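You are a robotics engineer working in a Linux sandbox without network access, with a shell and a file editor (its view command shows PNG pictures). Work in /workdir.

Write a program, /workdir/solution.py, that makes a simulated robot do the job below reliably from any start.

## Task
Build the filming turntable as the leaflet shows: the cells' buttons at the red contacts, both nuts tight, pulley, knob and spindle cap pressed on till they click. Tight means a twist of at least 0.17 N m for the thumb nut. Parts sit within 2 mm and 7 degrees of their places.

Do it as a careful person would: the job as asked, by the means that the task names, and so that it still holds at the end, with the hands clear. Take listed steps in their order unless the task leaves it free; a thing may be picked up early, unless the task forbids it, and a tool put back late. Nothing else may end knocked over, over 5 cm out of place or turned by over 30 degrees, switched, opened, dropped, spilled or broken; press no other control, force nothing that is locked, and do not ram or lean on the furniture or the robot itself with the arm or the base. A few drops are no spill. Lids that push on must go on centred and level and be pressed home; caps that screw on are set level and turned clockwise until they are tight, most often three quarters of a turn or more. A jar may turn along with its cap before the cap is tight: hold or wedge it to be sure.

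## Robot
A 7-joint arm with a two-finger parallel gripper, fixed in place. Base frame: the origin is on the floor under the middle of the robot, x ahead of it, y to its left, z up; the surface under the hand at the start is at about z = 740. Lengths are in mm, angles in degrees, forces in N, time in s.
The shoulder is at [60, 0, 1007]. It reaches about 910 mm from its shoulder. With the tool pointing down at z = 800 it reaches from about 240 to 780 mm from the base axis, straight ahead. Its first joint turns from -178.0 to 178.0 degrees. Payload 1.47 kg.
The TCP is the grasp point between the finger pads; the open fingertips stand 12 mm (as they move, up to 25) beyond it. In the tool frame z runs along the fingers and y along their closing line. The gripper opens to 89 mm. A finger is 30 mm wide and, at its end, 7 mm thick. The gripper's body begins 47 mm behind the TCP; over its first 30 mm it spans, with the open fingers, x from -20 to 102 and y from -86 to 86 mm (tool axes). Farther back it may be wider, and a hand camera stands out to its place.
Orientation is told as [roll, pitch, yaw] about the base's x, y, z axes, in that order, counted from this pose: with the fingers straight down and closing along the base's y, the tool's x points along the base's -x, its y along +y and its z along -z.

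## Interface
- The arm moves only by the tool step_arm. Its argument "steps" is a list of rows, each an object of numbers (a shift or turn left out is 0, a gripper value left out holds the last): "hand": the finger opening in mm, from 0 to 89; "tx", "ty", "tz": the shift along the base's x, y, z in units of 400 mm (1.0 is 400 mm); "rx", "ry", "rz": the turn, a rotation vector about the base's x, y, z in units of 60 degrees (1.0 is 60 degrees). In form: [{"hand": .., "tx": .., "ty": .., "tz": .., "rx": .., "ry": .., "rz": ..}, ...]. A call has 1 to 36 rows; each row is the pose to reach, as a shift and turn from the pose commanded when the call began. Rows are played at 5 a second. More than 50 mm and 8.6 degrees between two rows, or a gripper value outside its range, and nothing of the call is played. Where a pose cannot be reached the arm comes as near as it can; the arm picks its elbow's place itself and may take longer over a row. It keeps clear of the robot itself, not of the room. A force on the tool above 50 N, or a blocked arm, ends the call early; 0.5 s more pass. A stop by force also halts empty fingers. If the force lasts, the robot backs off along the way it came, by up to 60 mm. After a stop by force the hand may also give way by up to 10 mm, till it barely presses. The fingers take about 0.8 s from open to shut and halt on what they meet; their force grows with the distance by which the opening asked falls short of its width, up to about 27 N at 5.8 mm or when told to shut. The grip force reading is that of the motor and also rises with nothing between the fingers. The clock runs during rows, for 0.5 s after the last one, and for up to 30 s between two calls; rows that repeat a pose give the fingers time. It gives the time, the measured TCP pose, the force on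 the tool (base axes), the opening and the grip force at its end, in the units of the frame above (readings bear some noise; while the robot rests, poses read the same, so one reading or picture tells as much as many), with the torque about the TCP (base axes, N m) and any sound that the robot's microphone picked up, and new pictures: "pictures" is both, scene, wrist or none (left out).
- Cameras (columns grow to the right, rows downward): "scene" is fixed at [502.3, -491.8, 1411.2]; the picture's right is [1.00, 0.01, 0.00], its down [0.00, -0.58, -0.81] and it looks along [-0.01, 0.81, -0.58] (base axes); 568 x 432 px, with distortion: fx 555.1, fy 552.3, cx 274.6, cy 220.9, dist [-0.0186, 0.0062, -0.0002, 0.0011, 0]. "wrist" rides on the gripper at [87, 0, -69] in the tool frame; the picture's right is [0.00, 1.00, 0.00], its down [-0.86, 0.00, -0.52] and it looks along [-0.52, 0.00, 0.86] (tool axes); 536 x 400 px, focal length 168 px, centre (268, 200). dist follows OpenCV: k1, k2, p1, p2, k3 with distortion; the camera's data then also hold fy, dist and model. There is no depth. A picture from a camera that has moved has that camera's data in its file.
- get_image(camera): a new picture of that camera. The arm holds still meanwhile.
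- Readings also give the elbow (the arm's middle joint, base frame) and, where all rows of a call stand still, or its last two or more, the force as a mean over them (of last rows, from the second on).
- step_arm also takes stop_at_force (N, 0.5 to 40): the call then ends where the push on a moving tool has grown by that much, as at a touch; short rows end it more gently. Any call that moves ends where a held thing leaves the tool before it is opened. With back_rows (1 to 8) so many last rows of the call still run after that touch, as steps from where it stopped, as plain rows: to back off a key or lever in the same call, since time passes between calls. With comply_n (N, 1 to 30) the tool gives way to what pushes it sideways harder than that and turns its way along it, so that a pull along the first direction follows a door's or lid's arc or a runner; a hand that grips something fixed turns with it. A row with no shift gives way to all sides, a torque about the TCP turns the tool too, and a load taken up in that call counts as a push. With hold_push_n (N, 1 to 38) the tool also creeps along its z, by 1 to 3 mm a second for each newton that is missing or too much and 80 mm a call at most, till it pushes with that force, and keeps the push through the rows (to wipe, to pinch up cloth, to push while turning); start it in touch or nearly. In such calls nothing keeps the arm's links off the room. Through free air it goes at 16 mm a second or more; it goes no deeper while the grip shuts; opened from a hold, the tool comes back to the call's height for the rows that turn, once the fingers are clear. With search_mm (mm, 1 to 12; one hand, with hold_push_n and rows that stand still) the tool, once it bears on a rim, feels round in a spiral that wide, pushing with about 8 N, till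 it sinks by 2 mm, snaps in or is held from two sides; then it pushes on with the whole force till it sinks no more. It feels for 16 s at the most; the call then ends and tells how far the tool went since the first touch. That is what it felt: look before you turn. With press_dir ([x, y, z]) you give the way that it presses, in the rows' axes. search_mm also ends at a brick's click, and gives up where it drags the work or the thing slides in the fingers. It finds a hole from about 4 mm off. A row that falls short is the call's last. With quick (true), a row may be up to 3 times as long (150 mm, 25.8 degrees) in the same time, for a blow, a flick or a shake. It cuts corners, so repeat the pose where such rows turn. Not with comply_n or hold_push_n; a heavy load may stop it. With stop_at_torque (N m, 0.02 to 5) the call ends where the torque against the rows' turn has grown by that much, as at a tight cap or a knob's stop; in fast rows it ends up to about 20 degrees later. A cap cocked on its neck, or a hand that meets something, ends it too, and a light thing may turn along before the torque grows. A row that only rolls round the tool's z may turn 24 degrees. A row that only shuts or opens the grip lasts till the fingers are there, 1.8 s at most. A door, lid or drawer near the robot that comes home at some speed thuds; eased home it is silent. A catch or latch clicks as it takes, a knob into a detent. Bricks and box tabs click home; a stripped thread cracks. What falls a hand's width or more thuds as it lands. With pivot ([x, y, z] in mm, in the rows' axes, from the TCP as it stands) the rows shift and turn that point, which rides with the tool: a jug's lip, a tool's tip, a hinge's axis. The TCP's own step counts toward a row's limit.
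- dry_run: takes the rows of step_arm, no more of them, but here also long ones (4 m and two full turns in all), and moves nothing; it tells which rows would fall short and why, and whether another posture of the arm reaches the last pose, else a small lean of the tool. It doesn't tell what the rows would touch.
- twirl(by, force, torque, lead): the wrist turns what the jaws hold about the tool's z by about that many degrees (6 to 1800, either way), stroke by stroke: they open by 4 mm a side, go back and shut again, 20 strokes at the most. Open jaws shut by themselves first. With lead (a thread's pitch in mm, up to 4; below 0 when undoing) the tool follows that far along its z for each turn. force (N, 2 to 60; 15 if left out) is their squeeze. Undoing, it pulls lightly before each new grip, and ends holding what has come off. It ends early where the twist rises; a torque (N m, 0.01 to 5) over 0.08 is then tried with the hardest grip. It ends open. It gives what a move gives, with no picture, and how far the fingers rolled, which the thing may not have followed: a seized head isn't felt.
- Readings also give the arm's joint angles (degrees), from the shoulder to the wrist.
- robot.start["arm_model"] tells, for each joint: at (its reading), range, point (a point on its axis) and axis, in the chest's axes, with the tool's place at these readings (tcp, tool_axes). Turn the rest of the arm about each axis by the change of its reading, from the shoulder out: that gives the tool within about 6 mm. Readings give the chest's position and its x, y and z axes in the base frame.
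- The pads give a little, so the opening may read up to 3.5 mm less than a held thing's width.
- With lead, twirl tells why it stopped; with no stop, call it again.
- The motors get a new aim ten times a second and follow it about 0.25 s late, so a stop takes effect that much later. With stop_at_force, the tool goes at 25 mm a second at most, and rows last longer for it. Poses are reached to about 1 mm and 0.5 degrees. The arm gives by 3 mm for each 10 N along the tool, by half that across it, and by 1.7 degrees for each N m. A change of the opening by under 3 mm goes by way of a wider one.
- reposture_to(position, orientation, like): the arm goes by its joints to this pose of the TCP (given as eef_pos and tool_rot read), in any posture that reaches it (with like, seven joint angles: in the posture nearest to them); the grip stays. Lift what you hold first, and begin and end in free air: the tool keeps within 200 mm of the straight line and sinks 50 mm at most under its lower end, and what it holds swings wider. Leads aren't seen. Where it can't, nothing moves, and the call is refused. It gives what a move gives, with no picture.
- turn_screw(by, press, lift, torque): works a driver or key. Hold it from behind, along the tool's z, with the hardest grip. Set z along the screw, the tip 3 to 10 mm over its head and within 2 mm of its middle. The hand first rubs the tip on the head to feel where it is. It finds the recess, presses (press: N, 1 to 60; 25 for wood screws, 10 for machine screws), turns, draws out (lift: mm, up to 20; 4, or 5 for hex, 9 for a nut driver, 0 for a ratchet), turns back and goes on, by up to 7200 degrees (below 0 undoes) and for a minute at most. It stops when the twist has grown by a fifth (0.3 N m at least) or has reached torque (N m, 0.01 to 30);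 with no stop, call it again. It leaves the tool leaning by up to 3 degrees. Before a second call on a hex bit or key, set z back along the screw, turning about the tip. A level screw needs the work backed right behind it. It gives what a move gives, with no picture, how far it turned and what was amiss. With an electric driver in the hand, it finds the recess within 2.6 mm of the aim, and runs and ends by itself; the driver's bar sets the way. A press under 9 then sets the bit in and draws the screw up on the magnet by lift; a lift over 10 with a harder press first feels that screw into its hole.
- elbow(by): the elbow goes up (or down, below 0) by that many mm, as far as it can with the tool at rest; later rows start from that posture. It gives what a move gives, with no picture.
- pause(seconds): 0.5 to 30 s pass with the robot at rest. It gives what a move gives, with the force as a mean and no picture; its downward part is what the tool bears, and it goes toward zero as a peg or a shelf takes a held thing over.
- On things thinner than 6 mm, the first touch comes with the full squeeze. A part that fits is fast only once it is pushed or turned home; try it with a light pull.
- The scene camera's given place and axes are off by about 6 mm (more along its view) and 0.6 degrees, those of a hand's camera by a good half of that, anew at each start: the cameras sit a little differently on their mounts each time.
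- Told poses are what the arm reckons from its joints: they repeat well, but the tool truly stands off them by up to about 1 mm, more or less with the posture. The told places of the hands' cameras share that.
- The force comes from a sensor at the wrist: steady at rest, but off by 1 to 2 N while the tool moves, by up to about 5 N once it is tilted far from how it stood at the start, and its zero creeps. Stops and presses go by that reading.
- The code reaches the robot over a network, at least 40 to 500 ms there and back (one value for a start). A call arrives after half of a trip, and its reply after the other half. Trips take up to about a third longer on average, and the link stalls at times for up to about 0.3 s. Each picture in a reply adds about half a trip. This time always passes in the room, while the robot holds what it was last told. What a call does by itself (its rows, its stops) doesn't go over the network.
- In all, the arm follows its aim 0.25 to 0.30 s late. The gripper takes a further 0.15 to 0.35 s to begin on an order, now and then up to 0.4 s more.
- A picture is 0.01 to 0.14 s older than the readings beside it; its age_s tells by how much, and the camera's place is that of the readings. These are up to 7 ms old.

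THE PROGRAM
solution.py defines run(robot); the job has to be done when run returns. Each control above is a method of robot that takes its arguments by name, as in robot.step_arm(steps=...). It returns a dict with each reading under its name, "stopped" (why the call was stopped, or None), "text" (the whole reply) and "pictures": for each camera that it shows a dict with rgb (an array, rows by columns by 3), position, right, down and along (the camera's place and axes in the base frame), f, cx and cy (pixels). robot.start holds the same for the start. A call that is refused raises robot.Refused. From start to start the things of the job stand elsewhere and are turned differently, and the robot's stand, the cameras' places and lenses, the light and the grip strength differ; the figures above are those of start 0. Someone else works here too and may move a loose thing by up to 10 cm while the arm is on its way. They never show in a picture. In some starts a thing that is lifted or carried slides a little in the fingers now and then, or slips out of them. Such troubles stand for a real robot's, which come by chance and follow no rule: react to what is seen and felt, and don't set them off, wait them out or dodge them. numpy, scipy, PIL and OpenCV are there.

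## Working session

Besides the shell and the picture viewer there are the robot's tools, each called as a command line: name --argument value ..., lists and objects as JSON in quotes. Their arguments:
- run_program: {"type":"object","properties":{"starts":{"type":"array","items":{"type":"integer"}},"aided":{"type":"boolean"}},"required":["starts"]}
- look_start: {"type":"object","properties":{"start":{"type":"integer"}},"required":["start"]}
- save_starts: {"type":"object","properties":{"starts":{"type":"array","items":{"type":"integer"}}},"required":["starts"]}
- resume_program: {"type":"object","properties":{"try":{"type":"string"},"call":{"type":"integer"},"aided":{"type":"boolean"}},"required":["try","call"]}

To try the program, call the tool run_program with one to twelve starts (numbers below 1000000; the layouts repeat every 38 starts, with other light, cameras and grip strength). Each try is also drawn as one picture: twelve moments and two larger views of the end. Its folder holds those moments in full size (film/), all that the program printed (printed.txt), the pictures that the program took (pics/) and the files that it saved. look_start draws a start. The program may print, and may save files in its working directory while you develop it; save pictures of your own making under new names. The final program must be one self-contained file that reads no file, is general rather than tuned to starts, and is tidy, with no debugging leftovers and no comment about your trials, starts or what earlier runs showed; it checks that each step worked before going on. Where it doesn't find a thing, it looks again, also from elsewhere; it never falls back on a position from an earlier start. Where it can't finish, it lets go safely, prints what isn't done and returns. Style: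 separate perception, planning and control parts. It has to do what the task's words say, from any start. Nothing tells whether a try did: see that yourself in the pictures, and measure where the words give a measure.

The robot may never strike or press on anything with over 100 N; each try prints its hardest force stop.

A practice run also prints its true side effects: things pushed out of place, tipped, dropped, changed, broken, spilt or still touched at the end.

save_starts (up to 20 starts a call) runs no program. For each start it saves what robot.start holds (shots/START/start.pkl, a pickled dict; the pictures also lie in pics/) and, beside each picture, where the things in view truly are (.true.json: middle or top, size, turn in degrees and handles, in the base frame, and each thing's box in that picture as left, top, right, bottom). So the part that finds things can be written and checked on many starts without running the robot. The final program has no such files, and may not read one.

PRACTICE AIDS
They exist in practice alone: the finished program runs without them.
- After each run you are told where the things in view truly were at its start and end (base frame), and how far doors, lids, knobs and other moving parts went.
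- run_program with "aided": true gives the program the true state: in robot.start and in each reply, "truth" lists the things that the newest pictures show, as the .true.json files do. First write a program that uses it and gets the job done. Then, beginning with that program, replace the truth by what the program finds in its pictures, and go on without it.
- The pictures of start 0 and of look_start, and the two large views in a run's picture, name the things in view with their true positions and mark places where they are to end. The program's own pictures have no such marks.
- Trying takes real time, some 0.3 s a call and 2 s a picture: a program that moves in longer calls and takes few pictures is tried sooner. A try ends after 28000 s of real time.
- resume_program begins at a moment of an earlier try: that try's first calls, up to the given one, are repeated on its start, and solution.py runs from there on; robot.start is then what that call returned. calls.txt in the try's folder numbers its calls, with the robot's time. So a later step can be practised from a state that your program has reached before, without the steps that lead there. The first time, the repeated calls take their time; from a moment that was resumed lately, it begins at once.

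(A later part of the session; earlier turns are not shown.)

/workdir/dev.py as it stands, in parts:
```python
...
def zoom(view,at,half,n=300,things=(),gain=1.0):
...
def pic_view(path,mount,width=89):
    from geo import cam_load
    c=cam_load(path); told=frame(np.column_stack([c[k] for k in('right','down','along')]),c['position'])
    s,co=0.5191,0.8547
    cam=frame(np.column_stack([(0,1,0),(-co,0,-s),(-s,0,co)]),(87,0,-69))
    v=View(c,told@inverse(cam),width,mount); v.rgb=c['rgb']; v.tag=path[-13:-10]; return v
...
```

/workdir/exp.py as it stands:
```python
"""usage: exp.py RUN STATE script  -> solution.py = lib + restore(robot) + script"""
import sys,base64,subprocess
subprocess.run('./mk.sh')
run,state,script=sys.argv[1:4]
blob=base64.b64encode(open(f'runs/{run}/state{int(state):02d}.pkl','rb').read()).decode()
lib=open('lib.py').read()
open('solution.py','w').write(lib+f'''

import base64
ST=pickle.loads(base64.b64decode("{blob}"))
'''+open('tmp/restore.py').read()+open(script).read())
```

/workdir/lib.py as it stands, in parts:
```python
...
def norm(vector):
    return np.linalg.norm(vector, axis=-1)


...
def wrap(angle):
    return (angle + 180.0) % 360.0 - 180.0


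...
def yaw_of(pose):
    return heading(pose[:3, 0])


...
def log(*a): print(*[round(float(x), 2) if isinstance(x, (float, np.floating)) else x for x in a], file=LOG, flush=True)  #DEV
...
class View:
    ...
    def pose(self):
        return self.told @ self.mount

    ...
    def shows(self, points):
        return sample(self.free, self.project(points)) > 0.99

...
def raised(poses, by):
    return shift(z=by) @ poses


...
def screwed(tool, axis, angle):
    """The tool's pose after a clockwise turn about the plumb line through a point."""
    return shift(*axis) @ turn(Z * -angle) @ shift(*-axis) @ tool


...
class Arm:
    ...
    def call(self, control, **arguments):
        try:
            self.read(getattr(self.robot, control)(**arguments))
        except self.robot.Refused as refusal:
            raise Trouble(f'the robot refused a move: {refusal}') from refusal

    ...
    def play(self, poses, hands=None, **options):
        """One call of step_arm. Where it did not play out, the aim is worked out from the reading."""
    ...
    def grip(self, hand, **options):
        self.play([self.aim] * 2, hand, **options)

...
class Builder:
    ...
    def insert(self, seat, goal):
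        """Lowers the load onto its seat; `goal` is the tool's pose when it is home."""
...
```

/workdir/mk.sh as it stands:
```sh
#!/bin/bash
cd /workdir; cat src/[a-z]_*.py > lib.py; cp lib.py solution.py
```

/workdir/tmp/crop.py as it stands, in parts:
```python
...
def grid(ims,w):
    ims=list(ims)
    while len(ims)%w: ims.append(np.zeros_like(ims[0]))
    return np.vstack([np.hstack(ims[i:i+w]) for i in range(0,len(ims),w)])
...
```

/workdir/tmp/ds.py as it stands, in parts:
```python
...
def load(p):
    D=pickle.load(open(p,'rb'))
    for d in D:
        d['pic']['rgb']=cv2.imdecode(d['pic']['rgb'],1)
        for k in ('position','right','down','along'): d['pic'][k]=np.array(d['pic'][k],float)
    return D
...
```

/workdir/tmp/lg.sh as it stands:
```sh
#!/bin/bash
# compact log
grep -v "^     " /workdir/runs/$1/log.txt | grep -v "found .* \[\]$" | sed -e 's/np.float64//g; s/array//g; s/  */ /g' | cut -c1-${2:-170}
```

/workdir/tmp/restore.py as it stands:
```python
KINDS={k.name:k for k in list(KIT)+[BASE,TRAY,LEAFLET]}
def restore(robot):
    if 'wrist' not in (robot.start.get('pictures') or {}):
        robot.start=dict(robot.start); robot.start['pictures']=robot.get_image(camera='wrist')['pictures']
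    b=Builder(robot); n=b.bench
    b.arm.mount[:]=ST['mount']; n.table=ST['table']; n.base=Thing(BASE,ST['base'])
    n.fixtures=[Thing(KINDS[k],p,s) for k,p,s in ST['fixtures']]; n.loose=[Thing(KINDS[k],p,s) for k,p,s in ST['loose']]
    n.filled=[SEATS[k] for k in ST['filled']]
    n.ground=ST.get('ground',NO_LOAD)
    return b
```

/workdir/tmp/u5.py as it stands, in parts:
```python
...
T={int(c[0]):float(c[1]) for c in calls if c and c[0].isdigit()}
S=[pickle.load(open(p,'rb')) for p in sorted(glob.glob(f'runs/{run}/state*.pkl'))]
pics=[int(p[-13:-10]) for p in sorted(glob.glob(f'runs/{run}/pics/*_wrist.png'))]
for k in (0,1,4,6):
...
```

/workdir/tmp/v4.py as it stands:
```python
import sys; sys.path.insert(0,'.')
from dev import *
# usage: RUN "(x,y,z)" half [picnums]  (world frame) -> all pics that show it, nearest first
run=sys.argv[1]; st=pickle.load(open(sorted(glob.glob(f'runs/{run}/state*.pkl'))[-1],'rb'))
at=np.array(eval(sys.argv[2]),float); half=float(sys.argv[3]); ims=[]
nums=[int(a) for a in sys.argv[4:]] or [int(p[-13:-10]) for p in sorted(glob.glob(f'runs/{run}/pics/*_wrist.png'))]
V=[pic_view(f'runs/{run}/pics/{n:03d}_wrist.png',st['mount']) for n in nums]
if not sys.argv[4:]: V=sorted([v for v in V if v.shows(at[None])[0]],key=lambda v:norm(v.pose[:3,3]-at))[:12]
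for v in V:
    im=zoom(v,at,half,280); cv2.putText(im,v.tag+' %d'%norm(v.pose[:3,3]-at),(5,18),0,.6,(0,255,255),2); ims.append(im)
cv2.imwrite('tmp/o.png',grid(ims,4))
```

resume_program --try "017_start22" --call 99 --aided true

```text
start 22: the program ran to its end; ended at 426 s after 20 calls; force stops 0; side effects: tt nut1 is still touched; picture: runs/018_start22/film.png
truly, at the start (base frame, mm): turntable base middle [411.0, 483.0, 773.0], turned -47.0 degrees; small motor middle [241.0, 369.0, 752.0], turned 150.0 degrees; idler wheel middle [128.0, 694.0, 747.0], turned 32.0 degrees; thrust bearing middle [215.0, 510.0, 744.0], turned -119.0 degrees; drive wheel middle [137.0, 530.0, 748.0], turned -56.0 degrees; steel ball middle [530.0, 90.0, 748.0], turned 4.0 degrees; steel ball middle [603.0, 415.0, 748.0], turned -147.0 degrees; steel ball middle [325.0, 393.0, 748.0], turned -119.0 degrees; steel ball middle [390.0, 338.0, 748.0], turned -50.0 degrees; cell cover middle [654.0, 305.0, 759.0], turned -41.0 degrees; control board middle [446.0, 179.0, 761.0], turned -61.0 degrees; turntable platter middle [253.0, 665.0, 747.0], turned -49.0 degrees; walnut riser middle [102.0, 617.0, 757.0], turned -127.0 degrees; drive pulley middle [305.0, 447.0, 746.0], turned 156.0 degrees; teal cell middle [551.0, 252.0, 757.0], turned -41.0 degrees; teal cell middle [614.0, 196.0, 757.0], turned -41.0 degrees
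truly, at the end (base frame, mm): turntable base middle [411.0, 483.0, 773.0], turned -47.0 degrees; small motor middle [241.0, 369.0, 752.0], turned 150.0 degrees; idler wheel middle [128.0, 694.0, 747.0], turned 32.0 degrees; thrust bearing middle [215.0, 510.0, 744.0], turned -119.0 degrees; drive wheel middle [137.0, 530.0, 748.0], turned -56.0 degrees; steel ball middle [530.0, 90.0, 748.0], turned 4.0 degrees; steel ball middle [603.0, 415.0, 748.0], turned -147.0 degrees; steel ball middle [325.0, 393.0, 748.0], turned -119.0 degrees; steel ball middle [390.0, 338.0, 748.0], turned -50.0 degrees; cell cover middle [487.0, 453.0, 777.0], turned 132.0 degrees; control board middle [446.0, 179.0, 761.0], turned -61.0 degrees; turntable platter middle [253.0, 665.0, 747.0], turned -49.0 degrees; walnut riser middle [102.0, 617.0, 757.0], turned -127.0 degrees; drive pulley middle [305.0, 447.0, 746.0], turned 156.0 degrees; teal cell middle [476.0, 442.0, 763.0], turned -47.0 degrees; teal cell middle [498.0, 462.0, 763.0], turned -47.0 degrees
```

```bash
cd /workdir && ls runs | tail -3 && grep -v "^     " runs/018_start22/log.txt | cut -c1-420
```

```text
017_start8
017_start9
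018_start22
start 26.2 24.8 [('walnut riser', -127.0, [102.0, 617.0, 757.0], {'foot_top_z': [740.0, 774.0]})] ['turntable base', 'small motor', 'idler wheel', 'thrust bearing', 'drive wheel', 'steel ball', 'steel ball', 'steel ball', 'steel ball', 'cell cover', 'control board', 'turntable platter', 'walnut riser', 'drive pulley', 'teal cell', 'teal cell']
time: 317.1
eef_pos: [456.9, 486.2, 805.8]
tool_rot: [0.1, 0.0, -92.5]
ft_force: [-0.2, -0.1, -0.7]
mean force: [-0.21, -0.18, -0.71]
torque: [0.03, -0.06, 0.0]
gripper_width: 24.8
grip_force: 26.2
joint angles: [33.2, 43.1, 23.2, 85.6, -19.2, 55.1, -25.7]
elbow: [246.1, 146.1, 1188.0]
joints allow a turn about the tool's z of: [230.0, -170.0]
chest position: [-0.1, -0.0, 1006.8]
chest axes: [[1.0, 0.0, 0.0], [0.0, 1.0, 0.0], [0.0, 0.0, 1.0]]
stroke 0.1 108.0 26.4 [ 0.1  -0.02  0.02] [('walnut riser', -127.0, [102.0, 617.0, 757.0], {'foot_top_z': [740.0, 774.0]})] None
  regrip 27.9 24.4 [('walnut riser', -127.0, [102.0, 617.0, 757.0], {'foot_top_z': [740.0, 774.0]})]
stroke 0.1 107.8 27.9 [ 0.1  -0.07  0.04] [('walnut riser', -127.0, [102.0, 617.0, 757.0], {'foot_top_z': [740.0, 774.0]})] None
  regrip 28.1 24.8 [('walnut riser', -127.0, [102.0, 617.0, 757.0], {'foot_top_z': [740.0, 774.0]})]
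stroke 0.1 107.9 28.2 [ 0.08 -0.02  0.03] [('walnut riser', -127.0, [102.0, 617.0, 757.0], {'foot_top_z': [740.0, 774.0]})] None
  regrip 28.2 24.8 [('walnut riser', -127.0, [102.0, 617.0, 757.0], {'foot_top_z': [740.0, 774.0]})]
stroke 0.1 107.7 28.0 [ 0.1  -0.05  0.02] [('walnut riser', -127.0, [102.0, 617.0, 757.0], {'foot_top_z': [740.0, 774.0]})] None
  regrip 27.9 24.4 [('walnut riser', -127.0, [102.0, 617.0, 757.0], {'foot_top_z': [740.0, 774.0]})]
stroke 0.17 53.8 27.4 [ 0.   -0.09  0.03] [('walnut riser', -127.0, [102.0, 617.0, 757.0], {'foot_top_z': [740.0, 774.0]})] None
  regrip 27.8 24.8 [('walnut riser', -127.0, [102.0, 617.0, 757.0], {'foot_top_z': [740.0, 774.0]})]
stroke 0.24 53.6 27.9 [ 0.   -0.07  0.  ] [('walnut riser', -127.0, [102.0, 617.0, 757.0], {'foot_top_z': [740.0, 774.0]})] None
  regrip 27.7 24.4 [('walnut riser', -127.0, [102.0, 617.0, 757.0], {'foot_top_z': [740.0, 774.0]})]
stroke 0.24 3.3 28.2 [ 0.05 -0.02 -0.02] [('walnut riser', -127.0, [102.0, 617.0, 757.0], {'foot_top_z': [740.0, 774.0]})] stopped in row 4: the torque grew by the amount asked; the commanded pose is now the measured one
  regrip 27.6 24.0 [('walnut riser', -127.0, [102.0, 617.0, 757.0], {'foot_top_z': [740.0, 774.0]})]
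stroke 0.35 53.7 28.3 [ 0.1  -0.05  0.1 ] [('walnut riser', -127.0, [102.0, 617.0, 757.0], {'foot_top_z': [740.0, 774.0]})] None
  regrip 27.7 24.4 [('walnut riser', -127.0, [102.0, 617.0, 757.0], {'foot_top_z': [740.0, 774.0]})]
stroke 0.5 53.7 28.0 [ 0.06 -0.02  0.18] [('walnut riser', -127.0, [102.0, 617.0, 757.0], {'foot_top_z': [740.0, 774.0]})] None
  regrip 27.6 24.8 [('walnut riser', -127.0, [102.0, 617.0, 757.0], {'foot_top_z': [740.0, 774.0]})]
```

```bash
cd /workdir && cat > tmp/x1.py <<'EOF'

def run(robot):
    b=restore(robot); arm=b.arm
    start=arm.pose; axis=start[:3,3].copy(); axis[:2]=(457.0,485.6)
    def ang(near): return near+wrap(yaw_of(screwed(start,axis,near))-yaw_of(arm.pose))
    P=lambda x: raised(screwed(start,axis,x),-0.4)
    def regrip():
        arm.play([arm.aim]+[P(x) for x in np.linspace(ang(60),0,8)]+[P(0)]*3,[30]*11+[0],quick=True)
    arm.grip(0)
    for k in range(3):
        arm.play([P(x) for x in np.arange(20,141,20.0)],quick=True); log('fast',arm.torque,arm.force); regrip()
    for k in range(3):
        out=[]
        for x in np.arange(10,121,10.0):
            arm.play([P(x-5),P(x)]); out.append(arm.torque[2])
        log('steps',k,np.array(out),arm.force,arm.reply['grip_force'])
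        out=[]
        for _ in range(4):
            arm.call('pause',seconds=0.5); out.append(arm.torque[2])
        log('  relax',np.array(out))
        regrip(); log('  regrip',arm.torque)
    for tq in (.12,.17,.2,.24,.28,.32,.4):
        arm.play([P(x) for x in np.arange(1.5,31,1.5)],stop_at_torque=tq)
        log('stroke',tq,round(ang(60),1),arm.reply['grip_force'],arm.torque,arm.stopped,arm.sounds); regrip()
    arm.call('twirl',by=90,torque=0.25,lead=1); log(arm.reply['text'])
EOF
python exp.py 017_start22 3 tmp/x1.py
```

```text
(no output)
```

resume_program --try "017_start22" --call 99

```text
start 22: the program ran to its end; ended at 463 s after 74 calls; force stops 0; side effects: none; picture: runs/019_start22/film.png
truly, at the start (base frame, mm): turntable base middle [411.0, 483.0, 773.0], turned -47.0 degrees; small motor middle [241.0, 369.0, 752.0], turned 150.0 degrees; idler wheel middle [128.0, 694.0, 747.0], turned 32.0 degrees; thrust bearing middle [215.0, 510.0, 744.0], turned -119.0 degrees; drive wheel middle [137.0, 530.0, 748.0], turned -56.0 degrees; steel ball middle [530.0, 90.0, 748.0], turned 4.0 degrees; steel ball middle [603.0, 415.0, 748.0], turned -147.0 degrees; steel ball middle [325.0, 393.0, 748.0], turned -119.0 degrees; steel ball middle [390.0, 338.0, 748.0], turned -50.0 degrees; cell cover middle [654.0, 305.0, 759.0], turned -41.0 degrees; control board middle [446.0, 179.0, 761.0], turned -61.0 degrees; turntable platter middle [253.0, 665.0, 747.0], turned -49.0 degrees; walnut riser middle [102.0, 617.0, 757.0], turned -127.0 degrees; drive pulley middle [305.0, 447.0, 746.0], turned 156.0 degrees; teal cell middle [551.0, 252.0, 757.0], turned -41.0 degrees; teal cell middle [614.0, 196.0, 757.0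], turned -41.0 degrees
truly, at the end (base frame, mm): turntable base middle [411.0, 483.0, 773.0], turned -47.0 degrees; small motor middle [241.0, 369.0, 752.0], turned 150.0 degrees; idler wheel middle [128.0, 694.0, 747.0], turned 32.0 degrees; thrust bearing middle [215.0, 510.0, 744.0], turned -119.0 degrees; drive wheel middle [137.0, 530.0, 748.0], turned -56.0 degrees; steel ball middle [530.0, 90.0, 748.0], turned 4.0 degrees; steel ball middle [603.0, 415.0, 748.0], turned -147.0 degrees; steel ball middle [325.0, 393.0, 748.0], turned -119.0 degrees; steel ball middle [390.0, 338.0, 748.0], turned -50.0 degrees; cell cover middle [487.0, 453.0, 777.0], turned 132.0 degrees; control board middle [446.0, 179.0, 761.0], turned -61.0 degrees; turntable platter middle [253.0, 665.0, 747.0], turned -49.0 degrees; walnut riser middle [102.0, 617.0, 757.0], turned -127.0 degrees; drive pulley middle [305.0, 447.0, 746.0], turned 156.0 degrees; teal cell middle [476.0, 442.0, 763.0], turned -47.0 degrees; teal cell middle [498.0, 462.0, 763.0], turned -47.0 degrees
```

```bash
cd /workdir && grep -v "^     " runs/019_start22/log.txt | cut -c1-420
```

```text
fast [ 0.08 -0.02  0.03] [-0.8 -3.5  0. ]
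fast [ 0.04 -0.05  0.03] [-0.7 -3.6 -0.3]
fast [-0.06 -0.05  0.04] [-1.  -2.7 -0.2]
steps 0 [0.02 0.   0.   0.02 0.03 0.03 0.03 0.06 0.07 0.12 0.07 0.18] [-1.  -2.8 -0.7] 27.7
  relax [0.11 0.09 0.07 0.06]
  regrip [ 0.04 -0.05  0.06]
steps 1 [0.25 0.09 0.   0.25 0.12 0.05 0.28 0.17 0.05 0.28 0.18 0.06] [ 0.3 -2.5 -5.2] 27.6
  relax [-0.02 -0.05 -0.04 -0.04]
  regrip [ 0.08 -0.05 -0.01]
steps 2 [0.18 0.15 0.08 0.25 0.17 0.1  0.23 0.19 0.08 0.19 0.2  0.08] [ 0.4 -2.8 -0.6] 28.0
  relax [ 0.02 -0.02 -0.03 -0.03]
  regrip [-0.02  0.08 -0.01]
stroke 0.12 6.5 28.0 [ 0.06 -0.02 -0.13] stopped in row 6: the torque grew by the amount asked; the commanded pose is now the measured one []
stroke 0.17 7.5 28.3 [ 0.01 -0.04 -0.13] stopped in row 6: the torque grew by the amount asked; the commanded pose is now the measured one []
stroke 0.2 8.2 27.2 [ 0.02 -0.05 -0.03] stopped in row 7: the torque grew by the amount asked; the commanded pose is now the measured one []
stroke 0.24 9.1 28.0 [ 0.05  0.01 -0.12] stopped in row 7: the torque grew by the amount asked; the commanded pose is now the measured one []
stroke 0.28 10.9 27.7 [ 0.    0.01 -0.04] stopped in row 9: the torque grew by the amount asked; the commanded pose is now the measured one []
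stroke 0.32 12.3 27.4 [ 0.01 -0.04 -0.01] stopped in row 10: the torque grew by the amount asked; the commanded pose is now the measured one []
stroke 0.4 29.9 27.4 [ 0.02 -0.04  0.08] None []
time: 462.6
eef_pos: [458.0, 487.1, 804.2]
tool_rot: [0.1, 0.0, -107.3]
ft_force: [-0.1, -0.3, -0.7]
mean force: [-0.18, -0.39, -0.72]
torque: [0.05, -0.04, 0.02]
gripper_width: 37.2
grip_force: 0.0
joint angles: [35.8, 42.8, 19.9, 85.3, -16.6, 54.7, -12.3]
elbow: [240.9, 152.0, 1188.0]
chest position: [-0.1, -0.0, 1006.8]
chest axes: [[1.0, 0.0, 0.0], [0.0, 1.0, 0.0], [0.0, 0.0, 1.0]]
fingers rolled: 2.0
strokes: 2
stopped: the twist at the wrist rose to the torque asked for
```

```bash
cd /workdir && awk '/== cell/{n++} n>=2{print}' runs/017_start9/log.txt | sed -e 's/  */ /g' | grep -v "found .* \[\]$" | cut -c1-170 | head -50
```

```text
== cell 180.1
 183.8 P33 [668.8 164.9 823.4] w 88.8 F [-0.6 -0.6 0.1] T [ 0.1 -0.08 0. ] 
 185.8 P34 [647.2 229.3 823.2] w 88.8 F [-0.5 -0.6 0.4] T [ 0.1 -0.07 0. ] 
 seen ball [782.15 204.53 748. ] [ 0.37 -0.5 0. ] 0.3 0
 seen cell [740.71 224.85 748. ] [0.8 0.37 0. ] 0.77 0
 found ball 0 [(array([598.39, 277.1 , 750.97]), np.float64(0.24), 0)]
 move aside cell
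 190.3 P35 [669.1 165.3 823.4] w 88.8 F [-0.6 -0.7 0.3] T [ 0.1 -0.08 0. ] 
 192.3 P36 [648.1 229.6 823.3] w 88.8 F [-0.7 -0.4 0.2] T [ 0.06 -0.09 0.01] 
 seen ball [782.39 204.48 748. ] [ 0.24 -0.05 0. ] 0.42 0
 seen cell [740.7 224.82 748. ] [-0. -0.03 0. ] 0.78 0
!! trouble the cell cannot be taken where it lies
 197.1 [648.5 229.9 852.8] w 88.8 F [-0.9 -0.4 0.1] T [ 0.06 -0.12 0. ] 
 199.7 P37 [507.7 392.7 870.8] w 88.8 F [-0.5 -0.5 0.1] T [ 0.07 -0.08 0. ] 
 201.9 P38 [447.4 452.4 870.9] w 88.8 F [-0.7 -0.5 0.2] T [ 0.08 -0.09 0. ] 
 shows base [0.72 0.96] [-0.18 -0.18 0. ]
 205.6 P39 [669.1 165.4 822.8] w 88.8 F [-0.4 -0.5 0.4] T [ 0.08 -0.05 0. ] 
 207.5 P40 [648.3 229.5 822.8] w 88.8 F [-0.6 -0.4 0.1] T [ 0.07 -0.08 0.01] 
 seen ball [782.37 204.71 748. ] [-0.02 0.23 0. ] 0.41 0
 seen cell [740.61 225.09 748. ] [-0.09 0.28 0. ] 0.78 0
 move aside cell
 212.1 P41 [669.2 165.7 823. ] w 88.8 F [-0.8 -0.5 0.1] T [ 0.08 -0.1 0. ] 
 213.9 P42 [648.1 229.9 823.2] w 88.8 F [-0.9 -0.6 0.1] T [ 0.1 -0.12 0. ] 
 seen ball [782.27 204.61 748. ] [-0.09 -0.1 0. ] 0.4 0
 seen cell [741.33 225.81 748. ] [0.72 0.71 0. ] 0.73 0
!! trouble the cell cannot be taken where it lies
 219.2 [648.2 229.8 853. ] w 88.8 F [-0.7 -0.4 0.4] T [ 0.07 -0.09 0. ] 
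 221.8 P43 [507.8 392.5 871.3] w 88.8 F [-0.8 -0.8 -0.3] T [ 0.12 -0.12 0. ] 
 223.9 P44 [447.3 452.5 871.1] w 88.8 F [-0.8 -0.4 0.1] T [ 0.06 -0.11 0. ] 
 shows base [0.72 0.96] [-0.24 -0.36 0. ]
 227.5 P45 [670.1 166.5 822.6] w 88.8 F [-0.6 -0.4 0. ] T [ 0.07 -0.08 0. ] 
 229.4 P46 [648.9 229.9 822.8] w 88.8 F [-0.7 -0.6 0.2] T [ 0.1 -0.09 0. ] 
 seen ball [782.48 204.6 748. ] [ 0.2 -0.01 0. ] 0.38 0
 seen cell [740.79 225.02 748. ] [-0.54 -0.79 0. ] 0.77 0
 move aside cell
 234.2 P47 [669.1 165.4 823.3] w 88.8 F [-0.7 -0.4 0.2] T [ 0.07 -0.09 0.01] 
 236.1 P48 [648.1 229.9 823.3] w 88.8 F [-0.9 -0.4 0.3] T [ 0.07 -0.12 0. ] 
 seen ball [782.53 204.7 748. ] [0.05 0.1 0. ] 0.35 0
 seen cell [740.83 225.15 748. ] [0.04 0.13 0. ] 0.77 0
!! trouble the cell cannot be taken where it lies
 241.4 [648.3 229.9 853.1] w 88.8 F [-0.5 -0.5 0.2] T [ 0.08 -0.07 0.01] 
 244.0 P49 [507.5 392.4 871.1] w 88.8 F [-0.8 -0.6 -0.1] T [ 0.09 -0.11 0. ] 
 246.1 P50 [447. 452.6 871. ] w 88.8 F [-0.8 -0.3 0. ] T [ 0.06 -0.11 0. ] 
 shows base [0.71 0.96] [ 0.22 -0.28 0. ]
 249.6 P51 [160. 532.1 872.9] w 88.8 F [-0.6 -0.3 0.2] T [ 0. -0.07 -0.02] 
 251.8 P52 [264.3 420.3 872.9] w 88.8 F [-0.7 -0.4 0.2] T [ 0.01 -0.08 -0.02] 
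 254.0 P53 [369. 313.8 873.6] w 88.8 F [-0.9 -0.4 -0.2] T [ 0.04 -0.11 -0.01] 
 256.2 P54 [477.2 211.2 873.2] w 88.8 F [-0.7 -0.5 -0.1] T [ 0.05 -0.08 0.01] 
 258.5 P55 [590. 107.4 873.2] w 88.8 F [-0.8 -0.5 0.1] T [ 0.06 -0.09 0.03] 
 260.9 P56 [766.2 184. 873.1] w 88.8 F [-0.7 -0.4 0. ] T [ 0.04 -0.07 0.02] 
```

```bash
cd /workdir && tmp/lg.sh 017_start0 | grep -v "stroke \|TRUTH" | awk '/== thrust/{f=1} f{print}' | head -90
```

```text
== thrust bearing 649.4
 seen thrust bearing [231.16 445.72 740.2 ] [-0.2 1.93 0. ] 0.75 0
 plan 2.23 [477.45 68.99 766.1 0. 0. 6.01] [606.53 42.55 784.1 0. 0. 7.17] [ 0. 0. 25.9] 28
 last look 0.77 0.82
 gripped [-0.07 -0.29 0.2 ] width 27.2 28
 slide 0.0 0 0.6 still [0.6] best 0.0 0 0.6
 shows base [0.73 0.95] [ 1.94 -0.26 0. ]
 base [0.94 0.08 0.64] -0.02 [0.63 0.72 0.62]
 depth [ 0.77 1.26 23.6 ] []
 depth [1.39 1.81 0.1 ] []
 base [0.18 0.72 0.72] 0.07 [0.71 0.63]
 examined [ 0.05 -0.46 1.48] 0.0 score 0.75 nominal 0.67
== control board 702.5
 seen control board [863.81 240.5 744.32] [3.92 0.83 1.62] 0.79 15
 move aside control board
 seen control board [863.85 239.96 744.51] [ 0.04 -0.54 0.19] 0.79 15
 stage 19.41 [837.95 17.04 785.82 35.87 4.81 22.05] [423.16 514.79 740.2 ] [-25.11 0. 33.4 ] 5.8
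 last look 0.83 0.73
 gripped [-0.42 -0.53 -0.17] width 6.0 5.8
 slide 0.0 0 0.79 still [0.79] best 0.0 0 0.79
 seen drive wheel [353.17 465.51 740.2 ] [-1.13 0.31 0. ] 0.89 0
 seen control board [421.68 516.45 740.2 ] [-1.48 1.65 0. ] 0.74 0
 plan 3.71 [630.5 55. 772.25 -0. 0. -55.05] [566.57 29.62 790.25 -0. 0. -84.85] [ 0. 0. 32.05] 17
 last look 0.81 0.71
 gripped [-0.79 -0.03 0.35] width 16.8 17
 slide 0.0 0 0.73 still [0.73] best 0.0 -2 0.73
 shows base [0.6 0.82] [-1.76 -1.62 0. ]
 base [-0.03 -0.06 0.66] -0.03 [0.74 0.63 0.21]
 depth [-0.41 0.27 6.9 ] []
 depth [ 2.17 -16.01 3.5 ] []
 depth [ 4.18 -23.12 3.6 ] []
!! trouble the control board does not go home
 resync 2.63
 slide 0.0 0 0.62 still [0.62] best 0.0 6 0.74
 shows base [0.71 0.92] [-1.1 -0.59 0. ]
 seen drive wheel [352.99 465.22 740.2 ] [-0.18 -0.29 0. ] 0.89 0
 seen control board [422.99 519.33 740.2 ] [-0.17 4.53 0. ] 0.68 0
 plan 3.47 [633.61 55.05 772.25 -0. -0. 5.99] [566.48 29.62 790.25 -0. 0. -84.88] [ 0. 0. 32.05] 17
 last look 0.73 0.69
 gripped [-0.15 -0.18 -0.05] width 17.2 17
 slide 0.0 0 0.66 still [0.66] best 0.0 0 0.66
 shows base [0.65 0.77] [-1.25 -1.56 0. ]
 base [-0.04 -0.03 0.62] 0.03 [0.74 0.64 0.23]
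 depth [0.02 0.53 6.9 ] []
 depth [ 2.2 -1.59 -0.3 ] []
 base [-1.21 -0.09 -0.17] 0.02 [0.51 0.66]
 examined [ 0.81 0.12 -1.86] 0.5 score 0.75 nominal 0.7
== motor 889.4
 seen motor [557.76 102.18 740.2 ] [0.5 0.26 0. ] 0.41 0
 plan 4.76 [515.56 11.03 772.36 0. 0. -34.15] [601.84 37.54 782.36 0. 0. 87.25] [-9. 0. 32.16] 24.8
 last look 0.62 0.6
 gripped [-0.76 0.31 0. ] width 24.8 24.8
!! trouble the arm was stopped in row 8: the held thing left the tool; the commanded pose is now the measured one
 resync 2.68
 shows base [0.82 0.92] [ 0.1 -0.52 0. ]
!! trouble the arm fell short of a pose
 shows base [0.8 0.92] [-0.22 -0.13 0. ]
!! trouble the arm fell short of a pose
 shows base [0.84 0.91] [-0.13 -0.54 0. ]
 fixtures [('leaflet', ([638.47, 480.99, 740.2 ]), (0.8)), ('tray', ([722.54, 201.55, 740.2 ]), (0.58))]
!! trouble the arm fell short of a pose
 shows base [0.78 0.91] [-0.44 -0.3 0. ]
!! trouble the arm fell short of a pose
 shows base [0.81 0.92] [-0.25 -0.13 0. ]
 fixtures [('leaflet', ([638.47, 480.99, 740.2 ]), (0.8)), ('tray', ([722.54, 201.55, 740.2 ]), (0.58))]
 found motor 0 [(([790.96, -84.93, 746.88]), (0.24), 0)]
 seen motor [787.13 -82.27 748.52] [-3.83 2.65 1.64] 0.07 0
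 not there [790.96 -84.93 746.88]
 found motor 0 [(([236.81, 617.45, 740.2 ]), (0.21), 0)]
 seen motor [231.7 614.64 740.2 ] [-5.12 -2.81 0. ] 0.12 0
 not there [236.81 617.45 740.2 ]
 found motor 0 [(([849.45, 54.56, 740.2 ]), (0.18), 0)]
 seen motor [855.39 49.77 740.2 ] [ 5.94 -4.79 0. ] 0.13 0
 not there [849.45 54.56 740.2 ]
 fixtures [('leaflet', ([638.47, 480.99, 740.2 ]), (0.8)), ('tray', ([722.54, 201.55, 740.2 ]), (0.58))]
 found motor 0 [(([372.22, 703.72, 747.24]), (0.3), 0)]
 seen platter [368.37 711.27 740.2 ] [0.34 0.23 0. ] 0.82 0
 seen motor [373.04 703.95 740.2 ] [ 0.83 0.23 -7.04] 0.11 0
 not there [372.22 703.72 747.24]
 found motor 0 [(([790.61, -83.58, 749.32]), (0.22), 0)]
 seen motor [788.97 -84.85 740.2 ] [-1.63 -1.27 -9.12] 0.08 0
 not there [790.61 -83.58 749.32]
 found motor 0 [(([838.84, -19.95, 746.01]), (0.21), 0)]
 seen motor [837.22 -17.92 744.68] [-1.62 2.03 -1.33] 0.1 0
 not there [838.84 -19.95 746.01]
!! trouble the motor is not to be found
```

```bash
cd /workdir && awk '/== motor/{f=1} f{print}' runs/017_start0/log.txt | sed -e 's/  */ /g' | grep -v "found .* \[\]$" | cut -c1-230 | head -42; echo ......; awk '/== cell/{n++} n==1{print}' runs/017_start9/log.txt | sed -e 's/  */ /g' | grep -v "found .* \[\]$" | cut -c1-170 | head -32
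```

```text
== motor 889.4
 893.3 P88 [479. 52.7 818.3] w 88.8 F [-0.3 0.1 -0.7] T [-0.03 -0.04 0.01] 
 895.7 P89 [464.9 118.6 818.2] w 88.8 F [-0.3 0.5 -0.2] T [-0.07 -0.04 0.02] 
 seen motor [557.76 102.18 740.2 ] [0.5 0.26 0. ] 0.41 0
 plan 4.76 [515.56 11.03 772.36 0. 0. -34.15] [601.84 37.54 782.36 0. 0. 87.25] [-9. 0. 32.16] 24.8
 899.2 P90 [566.3 99. 800.3] w 46.8 F [-0.9 0.2 -0.5] T [-0.03 -0.12 0.01] 
 last look 0.62 0.6
 TRUTH small motor [-1.96 1.3 -0.7 ] yaw 174 tilt 0
 900.9 [566.2 99. 800.3] w 32.8 F [-0.4 -0.2 -0.3] T [ 0.02 -0.05 0.01] 
 904.4 [566.7 98.6 772.2] w 32.8 F [-0.2 0.2 -0.3] T [-0.03 -0.04 0.01] 
 906.3 P91 [566.7 98.5 772.4] w 24.8 F [-0.2 0.4 -0.2] T [-0.07 -0.05 0.01] 
 gripped [-0.76 0.31 0. ] width 24.8 24.8
 908.4 [566.4 99.1 792. ] w 24.8 F [-0.9 0. -0.6] T [-0.01 -0.13 0.01] 
 910.9 P92 [570.7 142.7 826.9] w 0.0 F [-0.9 1.4 -0.2] T [-0.15 -0.1 0.01] stopped in row 8: the held thing left the tool; the commanded pose is 
!! trouble the arm was stopped in row 8: the held thing left the tool; the commanded pose is now the measured one
 913.1 [571.2 140.6 827.1] w 28.8 F [-0.7 0.1 0.1] T [-0.02 -0.1 0. ] 
 915.8 [571.5 140.3 857.6] w 28.8 F [-0.5 0.4 -0.6] T [-0.06 -0.08 0. ] 
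 918.1 P93 [500.1 71.4 861.2] w 88.8 F [-0.4 0.3 0.2] T [-0.03 -0.05 0. ] 
 resync 2.68
 920.6 P94 [473.5 165.3 861.3] w 88.8 F [-0.4 0.5 -0.1] T [-0.08 -0.05 0. ] 
 923.7 P95 [493.1 281.1 871.3] w 88.8 F [-0.3 0.3 -0.1] T [-0.06 -0.05 0.02] 
 926.2 P96 [442.1 348.3 870.9] w 88.8 F [-0.4 0.5 0.1] T [-0.07 -0.06 0. ] 
 shows base [0.82 0.92] [ 0.1 -0.52 0. ]
 930.4 P97 [216.4 587.3 828.4] w 88.8 F [-0.8 1. -0.2] T [-0.12 -0.13 -0.08] 
 933.2 P98 [ 91.7 481.9 828.5] w 88.8 F [-0.3 0.4 0. ] T [-0.06 -0.04 -0.04] 
 935.8 P99 [142.7 340. 828. ] w 88.8 F [-0.5 0.4 0.2] T [-0.07 -0.06 -0.05] 
 938.5 P100 [245. 239.9 828. ] w 88.8 F [-0.7 0.6 0. ] T [-0.09 -0.08 -0.1 ] 
 940.0 P101 [256.4 228.2 828.4] w 88.8 F [-1. 0.1 -0.2] T [-0.01 -0.13 -0.1 ] out of reach, approached as far as the arm can: row 1 (row 1: the arm would meet the robot's body; short by 10.0 mm and 2.0 degrees)
!! trouble the arm fell short of a pose
 942.8 [256.3 228.3 858.5] w 88.8 F [-0.7 0.7 0. ] T [-0.1 -0.07 -0.11] 
 945.9 P102 [493.1 281.2 871.1] w 88.8 F [-0.9 0.1 -0.3] T [-0.02 -0.13 0. ] 
 948.5 P103 [441.1 348.6 871.2] w 88.8 F [-0.4 0.4 0.2] T [-0.06 -0.05 0.01] 
 shows base [0.8 0.92] [-0.22 -0.13 0. ]
 952.6 P104 [215.6 587.1 827.7] w 88.8 F [-0.3 0.1 -0.2] T [ 0. -0.04 -0.04] 
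 955.4 P105 [ 90.9 482.2 828.2] w 88.8 F [-0.8 0.8 0. ] T [-0.1 -0.12 -0.06] 
 958.2 P106 [142. 339.9 828.1] w 88.8 F [-0.4 0.6 0.1] T [-0.09 -0.06 -0.07] 
 961.2 P107 [245. 239.8 828.2] w 88.8 F [-0.5 0.7 0. ] T [-0.1 -0.07 -0.09] 
 962.6 P108 [246.5 238.8 828.4] w 88.8 F [-0.6 0.4 0.3] T [-0.08 -0.07 -0.09] out of reach, approached as far as the arm can: row 1 (row 1: the arm would meet the robot's body; short by 24.0 mm and 4.0 degrees)
!! trouble the arm fell short of a pose
 964.3 [246.3 238.8 832.7] w 88.8 F [-0.3 0.2 -0.1] T [-0.03 -0.04 -0.06] out of reach, approached as far as the arm can: row 3 (row 3: the arm would meet the robot's body; short by 6.0 mm and 0.0 degrees)
 967.4 P109 [493.6 280.4 871.2] w 88.8 F [-0.3 0. -0.4] T [-0.02 -0.05 0. ] 
 969.9 P110 [441.6 348.2 871.1] w 88.8 F [-0.1 0. -0.2] T [-0.01 -0.01 0.01] 
......
== cell 68.9
 103.9 P17 [661. 135.2 822.9] w 88.8 F [-0.2 -0.4 0. ] T [ 0.06 -0.02 0. ] 
 105.9 P18 [642.4 200.1 822.8] w 88.8 F [-0.2 -0.1 0.1] T [ 0.02 -0.03 0. ] 
 seen cell [675.57 249.97 748. ] [ 1.06 -0.72 0. ] 0.71 0
 seen cell [735.68 191.78 748. ] [ 0.76 -0.54 0. ] 0.79 0
 plan 2.98 [702.37 15.85 778.82 -0. 0. -59.41] [727.46 39.3 784.77 4. 0.2 -87.2 ] [ 0. 0. 30.82] 18
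 110.6 P19 [735.7 192.1 806.5] w 40.0 F [-0.2 -0.2 0.1] T [ 0.04 -0.02 0. ] 
 last look 0.82 0.75
 TRUTH teal cell [-0.57 1.12 -0.02] yaw -1 tilt 11
 112.0 [735.7 192. 806.5] w 25.9 F [-0.3 -0.2 0.2] T [ 0.03 -0.04 0. ] 
 115.2 [735.5 191.5 779. ] w 25.9 F [ 0.1 -0.1 0.2] T [0.02 0.02 0. ] 
 116.7 P20 [735.5 191.5 779. ] w 18.1 F [-0.4 -0.1 0.3] T [ 0.02 -0.02 0. ] 
 gripped [-0.21 -0.26 0.18] width 18.1 18
 118.4 [735.4 191.2 798.6] w 18.1 F [-0.2 -0.3 -0.5] T [ 0.04 -0.02 -0.01] 
 120.8 P21 [686.6 346.1 827.5] w 0.0 F [-1.4 2.9 -0.6] T [-0.22 -0.12 0.02] stopped in row 9: the held thing left the tool; the commanded pose is 
!! trouble the arm was stopped in row 9: the held thing left the tool; the commanded pose is now the measured one
 122.5 [688.5 342.1 829. ] w 22.9 F [-0.2 -0.4 0.4] T [ 0.05 -0.02 0. ] 
 125.0 [688.6 342. 859.1] w 22.9 F [-0.1 -0.2 0. ] T [0.03 0. 0. ] 
 127.0 P22 [636.8 344.8 861.9] w 88.4 F [-0.4 -0.2 0. ] T [ 0.03 -0.05 0. ] 
 resync 4.1
 130.3 P23 [588.8 345.1 861.3] w 88.4 F [ 0.1 -0.2 0.3] T [0.03 0.02 0.01] 
 found cell 0 [(array([739.9 , 224.48, 748. ]), np.float64(0.49), 0)]
 134.4 P24 [508.3 391.7 870.9] w 88.4 F [-0.1 -0.2 0.4] T [ 0.03 -0.02 0. ] 
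 136.5 P25 [447.3 451.4 871.1] w 88.4 F [-0.1 -0.3 0.3] T [ 0.04 -0.01 0. ] 
 shows base [0.72 0.96] [0.15 0.3 0. ]
 139.7 P26 [609.6 185.2 823. ] w 88.4 F [-0.1 -0.4 0.2] T [ 0.06 -0.02 0. ] 
 141.6 P27 [583.8 247.9 822.5] w 88.4 F [-0.3 -0.2 0.1] T [ 0.03 -0.04 0. ] 
 seen cell [674.91 250.34 748. ] [-0.67 0.37 0. ] 0.77 0
 plan 3.02 [663.91 22.15 778.82 -0. 0. -65.61] [727.46 39.3 784.77 4. 0.2 -87.2 ] [ 0. 0. 30.82] 18
 146.4 P28 [675. 250.1 806.9] w 40.3 F [-0.3 -0.1 0.6] T [ 0.01 -0.03 0.01] 
 last look 0.81 0.76
 TRUTH teal cell [-1.1 1.31 -0.02] yaw 0 tilt 11
```

```bash
cd /workdir && export OMP_NUM_THREADS=1 OPENBLAS_NUM_THREADS=1 && python tmp/v4.py 017_start0 "(584,124,752)" 35 && cp tmp/o.png tmp/o1.png && python tmp/v4.py 017_start9 "(741,226,757)" 70 33 34 && cp tmp/o.png tmp/o2.png
```

```text
Traceback (most recent call last):
  File "/workdir/tmp/v4.py", line 7, in <module>
    V=[pic_view(f'runs/{run}/pics/{n:03d}_wrist.png',st['mount']) for n in nums]
       ~~~~~~~~^^^^^^^^^^^^^^^^^^^^^^^^^^^^^^^^^^^^^^^^^^^^^^^^^^
  File "/workdir/dev.py", line 32, in pic_view
    c=cam_load(path); told=frame(np.column_stack([c[k] for k in('right','down','along')]),c['position'])
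  File "/workdir/geo.py", line 3, in cam_load
    c=json.load(open(p.replace('.png','.json')))
                ~~~~^^^^^^^^^^^^^^^^^^^^^^^^^^^
FileNotFoundError: [Errno 2] No such file or directory: 'runs/017_start9/pics/034_wrist.json'
```

View /workdir/tmp/o1.png

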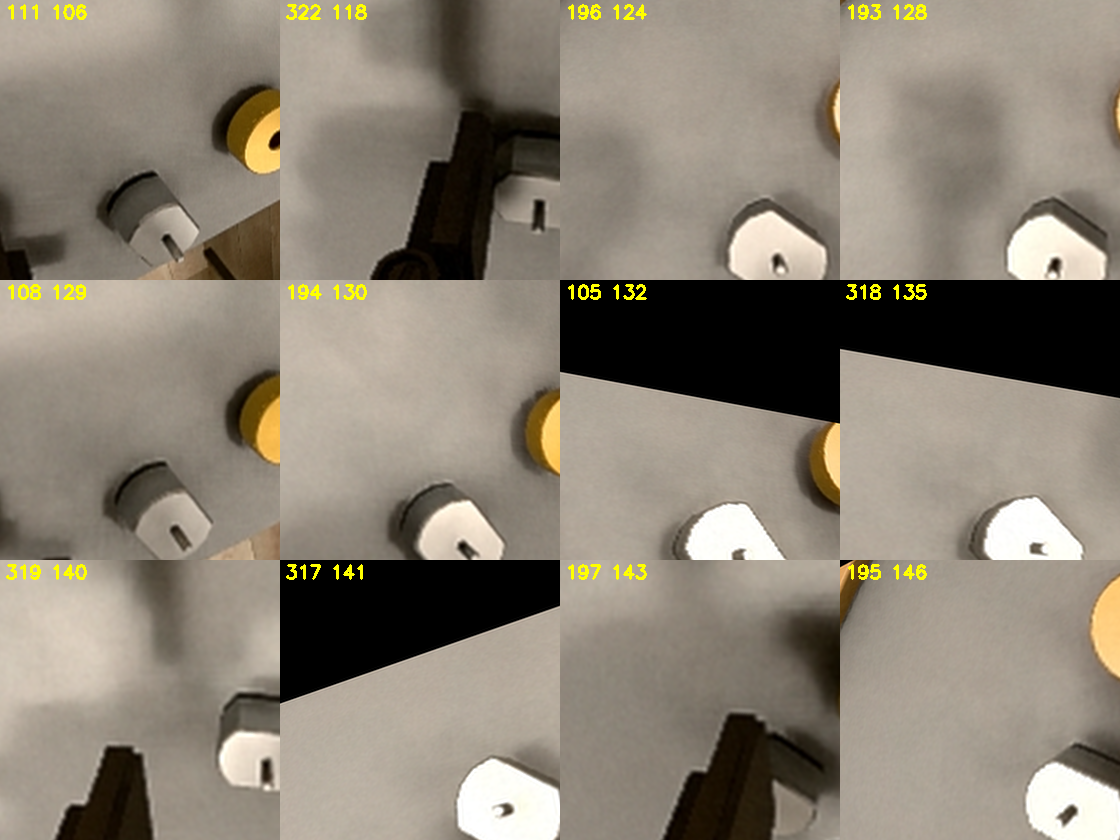

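```bash
cd /workdir && export OMP_NUM_THREADS=1 OPENBLAS_NUM_THREADS=1 && cat > tmp/v5.py <<'EOF'
import sys; sys.path.insert(0,'.')
from dev import *
# usage: RUN "(x,y,z)" half firstP [lastP] -> nearest pics among P-numbers
run=sys.argv[1]; st=pickle.load(open(sorted(glob.glob(f'runs/{run}/state*.pkl'))[-1],'rb'))
at=np.array(eval(sys.argv[2]),float); half=float(sys.argv[3]); ims=[]
paths=sorted(glob.glob(f'runs/{run}/pics/*_wrist.png')); a=int(sys.argv[4]); b=int(sys.argv[5]) if sys.argv[5:] else len(paths)-1
V=[(k,pic_view(paths[k],st['mount'])) for k in range(a,min(b+1,len(paths)))]
V=sorted([kv for kv in V if kv[1].shows(at[None])[0] or b-a<4],key=lambda kv:norm(kv[1].pose[:3,3]-at))[:int(sys.argv[6]) if sys.argv[6:] else 8]
for k,v in V:
    im=zoom(v,at,half,280); cv2.putText(im,'P%d %d'%(k,norm(v.pose[:3,3]-at)),(5,18),0,.6,(0,255,255),2); ims.append(im)
cv2.imwrite('tmp/o.png',grid(ims,min(4,len(ims))))
EOF
python tmp/v5.py 017_start0 "(584,124,752)" 35 92 && cp tmp/o.png tmp/o1.png && python tmp/v5.py 017_start9 "(741,226,757)" 70 33 36 && python -c "
import cv2,numpy as np
a,b=cv2.imread('tmp/o1.png'),cv2.imread('tmp/o.png'); cv2.imwrite('tmp/o.png',np.vstack([a,b]))"
```

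```text
(no output)
```

View /workdir/tmp/o.png

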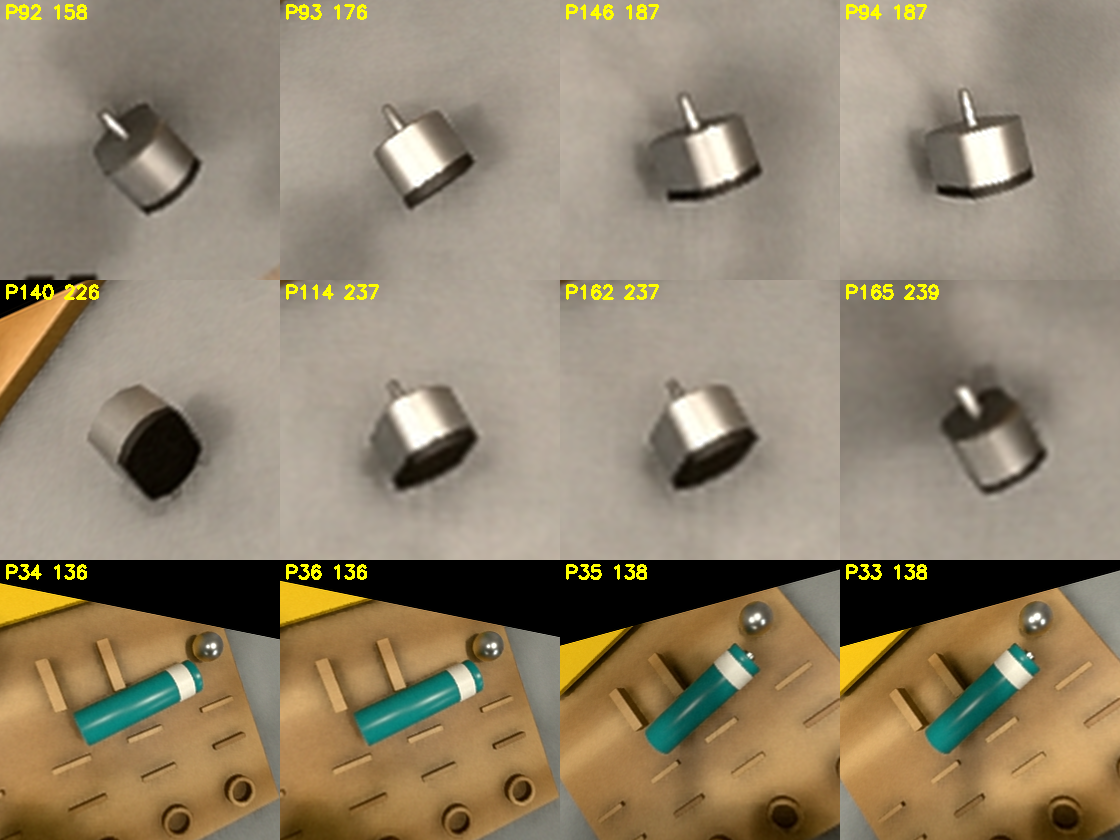

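```bash
cd /workdir && for s in 0 8 9 21 22 30; do grep "^table" runs/017_start$s/log.txt | sed 's/np.float64//g; s/  */ /g'; python -c "
import json,glob
j=json.load(open(sorted(glob.glob('runs/017_start$s/pics/*wrist.json'))[3])); print({k:v for k,v in j.items() if k not in('position','right','down','along')})"; done; tmp/lg.sh 017_start21 | grep -v "stroke \|found" | head -48
```

```text
table 740.2 base [538.79 367.62 740.2 ] -54.78 0.68 mount [-2.26 -1.81 4.48] [(0.64), (0.71), (0.73), (0.64), (0.59)]
{'f': 167.9, 'cx': 268.0, 'cy': 200.0, 'age_s': 0.022}
table 739.4 base [490.33 562.08 739.4 ] -43.85 0.69 mount [ 1.5 -0.52 -0.71] [(0.64), (0.73), (0.7), (0.65), (0.64)]
{'f': 167.9, 'cx': 268.0, 'cy': 200.0, 'age_s': 0.094}
table 740.0 base [537.81 483.56 740. ] -47.9 0.68 mount [ 2.47 -1.1 2.08] [(0.62), (0.67), (0.72), (0.63), (0.63)]
{'f': 167.9, 'cx': 268.0, 'cy': 200.0, 'age_s': 0.033}
table 740.12 base [449.78 525.53 740.12] 135.75 0.69 mount [3.25 0.7 1.75] [(0.62), (0.68), (0.68), (0.73), (0.66)]
{'f': 167.9, 'cx': 268.0, 'cy': 200.0, 'age_s': 0.021}
table 740.2 base [411.16 483.86 740.2 ] -47.3 0.68 mount [ 3.45 1.28 -2.63] [(0.66), (0.69), (0.73), (0.68), (0.55)]
{'f': 167.9, 'cx': 268.0, 'cy': 200.0, 'age_s': 0.086}
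table 740.3 base [604.27 430.31 740.3 ] -42.49 0.7 mount [-5.66 1.77 -1.21] [(0.66), (0.73), (0.76), (0.64), (0.6)]
{'f': 167.9, 'cx': 268.0, 'cy': 200.0, 'age_s': 0.035}
table 740.12 base [449.78 525.53 740.12] 135.75 0.69 mount [3.25 0.7 1.75] [(0.62), (0.68), (0.68), (0.73), (0.66)]
 fixtures [('leaflet', ([574.01, 620.81, 740.12]), (0.85)), ('tray', ([651.66, 345.55, 740.12]), (0.64))]
== cell 70.0
 seen cell [651.51 288.26 748.12] [1.03 0.36 0. ] 0.83 0
 seen cell [594.46 349.45 748.12] [ 0.49 -0.3 0. ] 0.81 0
 plan 2.7 [638.57 33.18 778.94 0. 0. -80.32] [648.76 60.17 784.94 0. 0. 75.58] [ 0. 0. 30.82] 18
 last look 0.84 0.77
 TRUTH teal cell [-1.37 0.77 -0.14] yaw 0 tilt 11
 gripped [-0.41 0.35 -0.05] width 18.0 18
 slide 0.0 0 0.52 still [0.52] best 0.0 4 0.62
 TRUTH teal cell [-1.6 -0.04 -0.85] yaw 0 tilt 11
 shows base [0.45 0.75] [ 0.65 -2. 0. ]
 base [-0.01 -0.06 -0.02] 0.01 [0.68 0.7 0.24]
 depth [-0.05 -0.62 13.9 ] []
 depth [-0.05 -0.62 13.9 ] []
 depth [3.22 0.04 3.3 ] []
 depth [2.39 1.47 1.4 ] []
!! trouble the cell does not go home
 slide 0.0 0 0.41 still [0.41] best 11.75 24 0.53
 TRUTH teal cell [-1.62 -0.27 2.04] yaw 0 tilt 13
 shows base [0.71 0.96] [-0.05 0.04 0. ]
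 seen spindle cap [342.59 447.89 740.12] [0.4 0.33 0. ] 0.79 0
 seen cell [287.95 487.7 740.12] [-0.16 -1.75 0. ] 0.82 0
 plan 0.78 [538.34 64.95 766.94 0. 0. -5.86] [648.68 60.16 780.94 0. 0. 75.6 ] [ 0. 0. 26.82] 18
 last look 0.83 0.8
 TRUTH teal cell [ 0.62 1.27 -0.14] yaw 1 tilt 11
 gripped [0.04 0.32 0.06] width 17.6 18
 slide 0.0 0 0.71 still [0.71] best 0.0 0 0.71
 TRUTH teal cell [-0.23 -0.22 -0.14] yaw 0 tilt 11
 shows base [0.38 0.78] [ 0.59 -2.99 0. ]
 base [-0.01 -0.06 0.06] 0.05 [0.7 0.7 0.19]
 depth [ 1.17 -0.19 6.1 ] []
 depth [0.97 0.17 0.1 ] ['snap']
 depth [0.97 0.17 0.1 ] ['snap']
 base [-0.11 -0.35 0.14] 0.14 [0.73 0.73]
 examined [-0. -0.26 -0.59] -0.4 score 0.82 nominal 0.8
 TRUTH teal cell [ 1. -0.34 -0.14] yaw 0 tilt 11
== cell 207.6
 seen control board [588.51 215.42 740.12] [0.69 0.11 0. ] 0.69 0
 seen ball [697.81 243.05 740.12] [ 0.74 -0.27 0. ] 0.66 0
 seen cell [651.3 287.8 748.12] [-0.21 -0.46 0. ] 0.82 0
 plan 4.94 [657.62 25.95 780.44 -0. 0. -73.9 ] [610.48 61.05 784.43 23.17 -6.25 74.91] [ 0. 0. 32.32] 18
 last look 0.85 0.76
 TRUTH teal cell [-1.03 0.88 -0.14] yaw 0 tilt 11
 gripped [ 1.29 0.31 -0.45] width 18.0 18
 slide 0.0 4 0.61 still [0.48] best 0.0 4 0.61
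 TRUTH teal cell [ 0.78 -15.28 -38.67] yaw 0 tilt 11
 TRUTH teal cell [-1.89 0.09 -0.11] yaw 0 tilt 32
```

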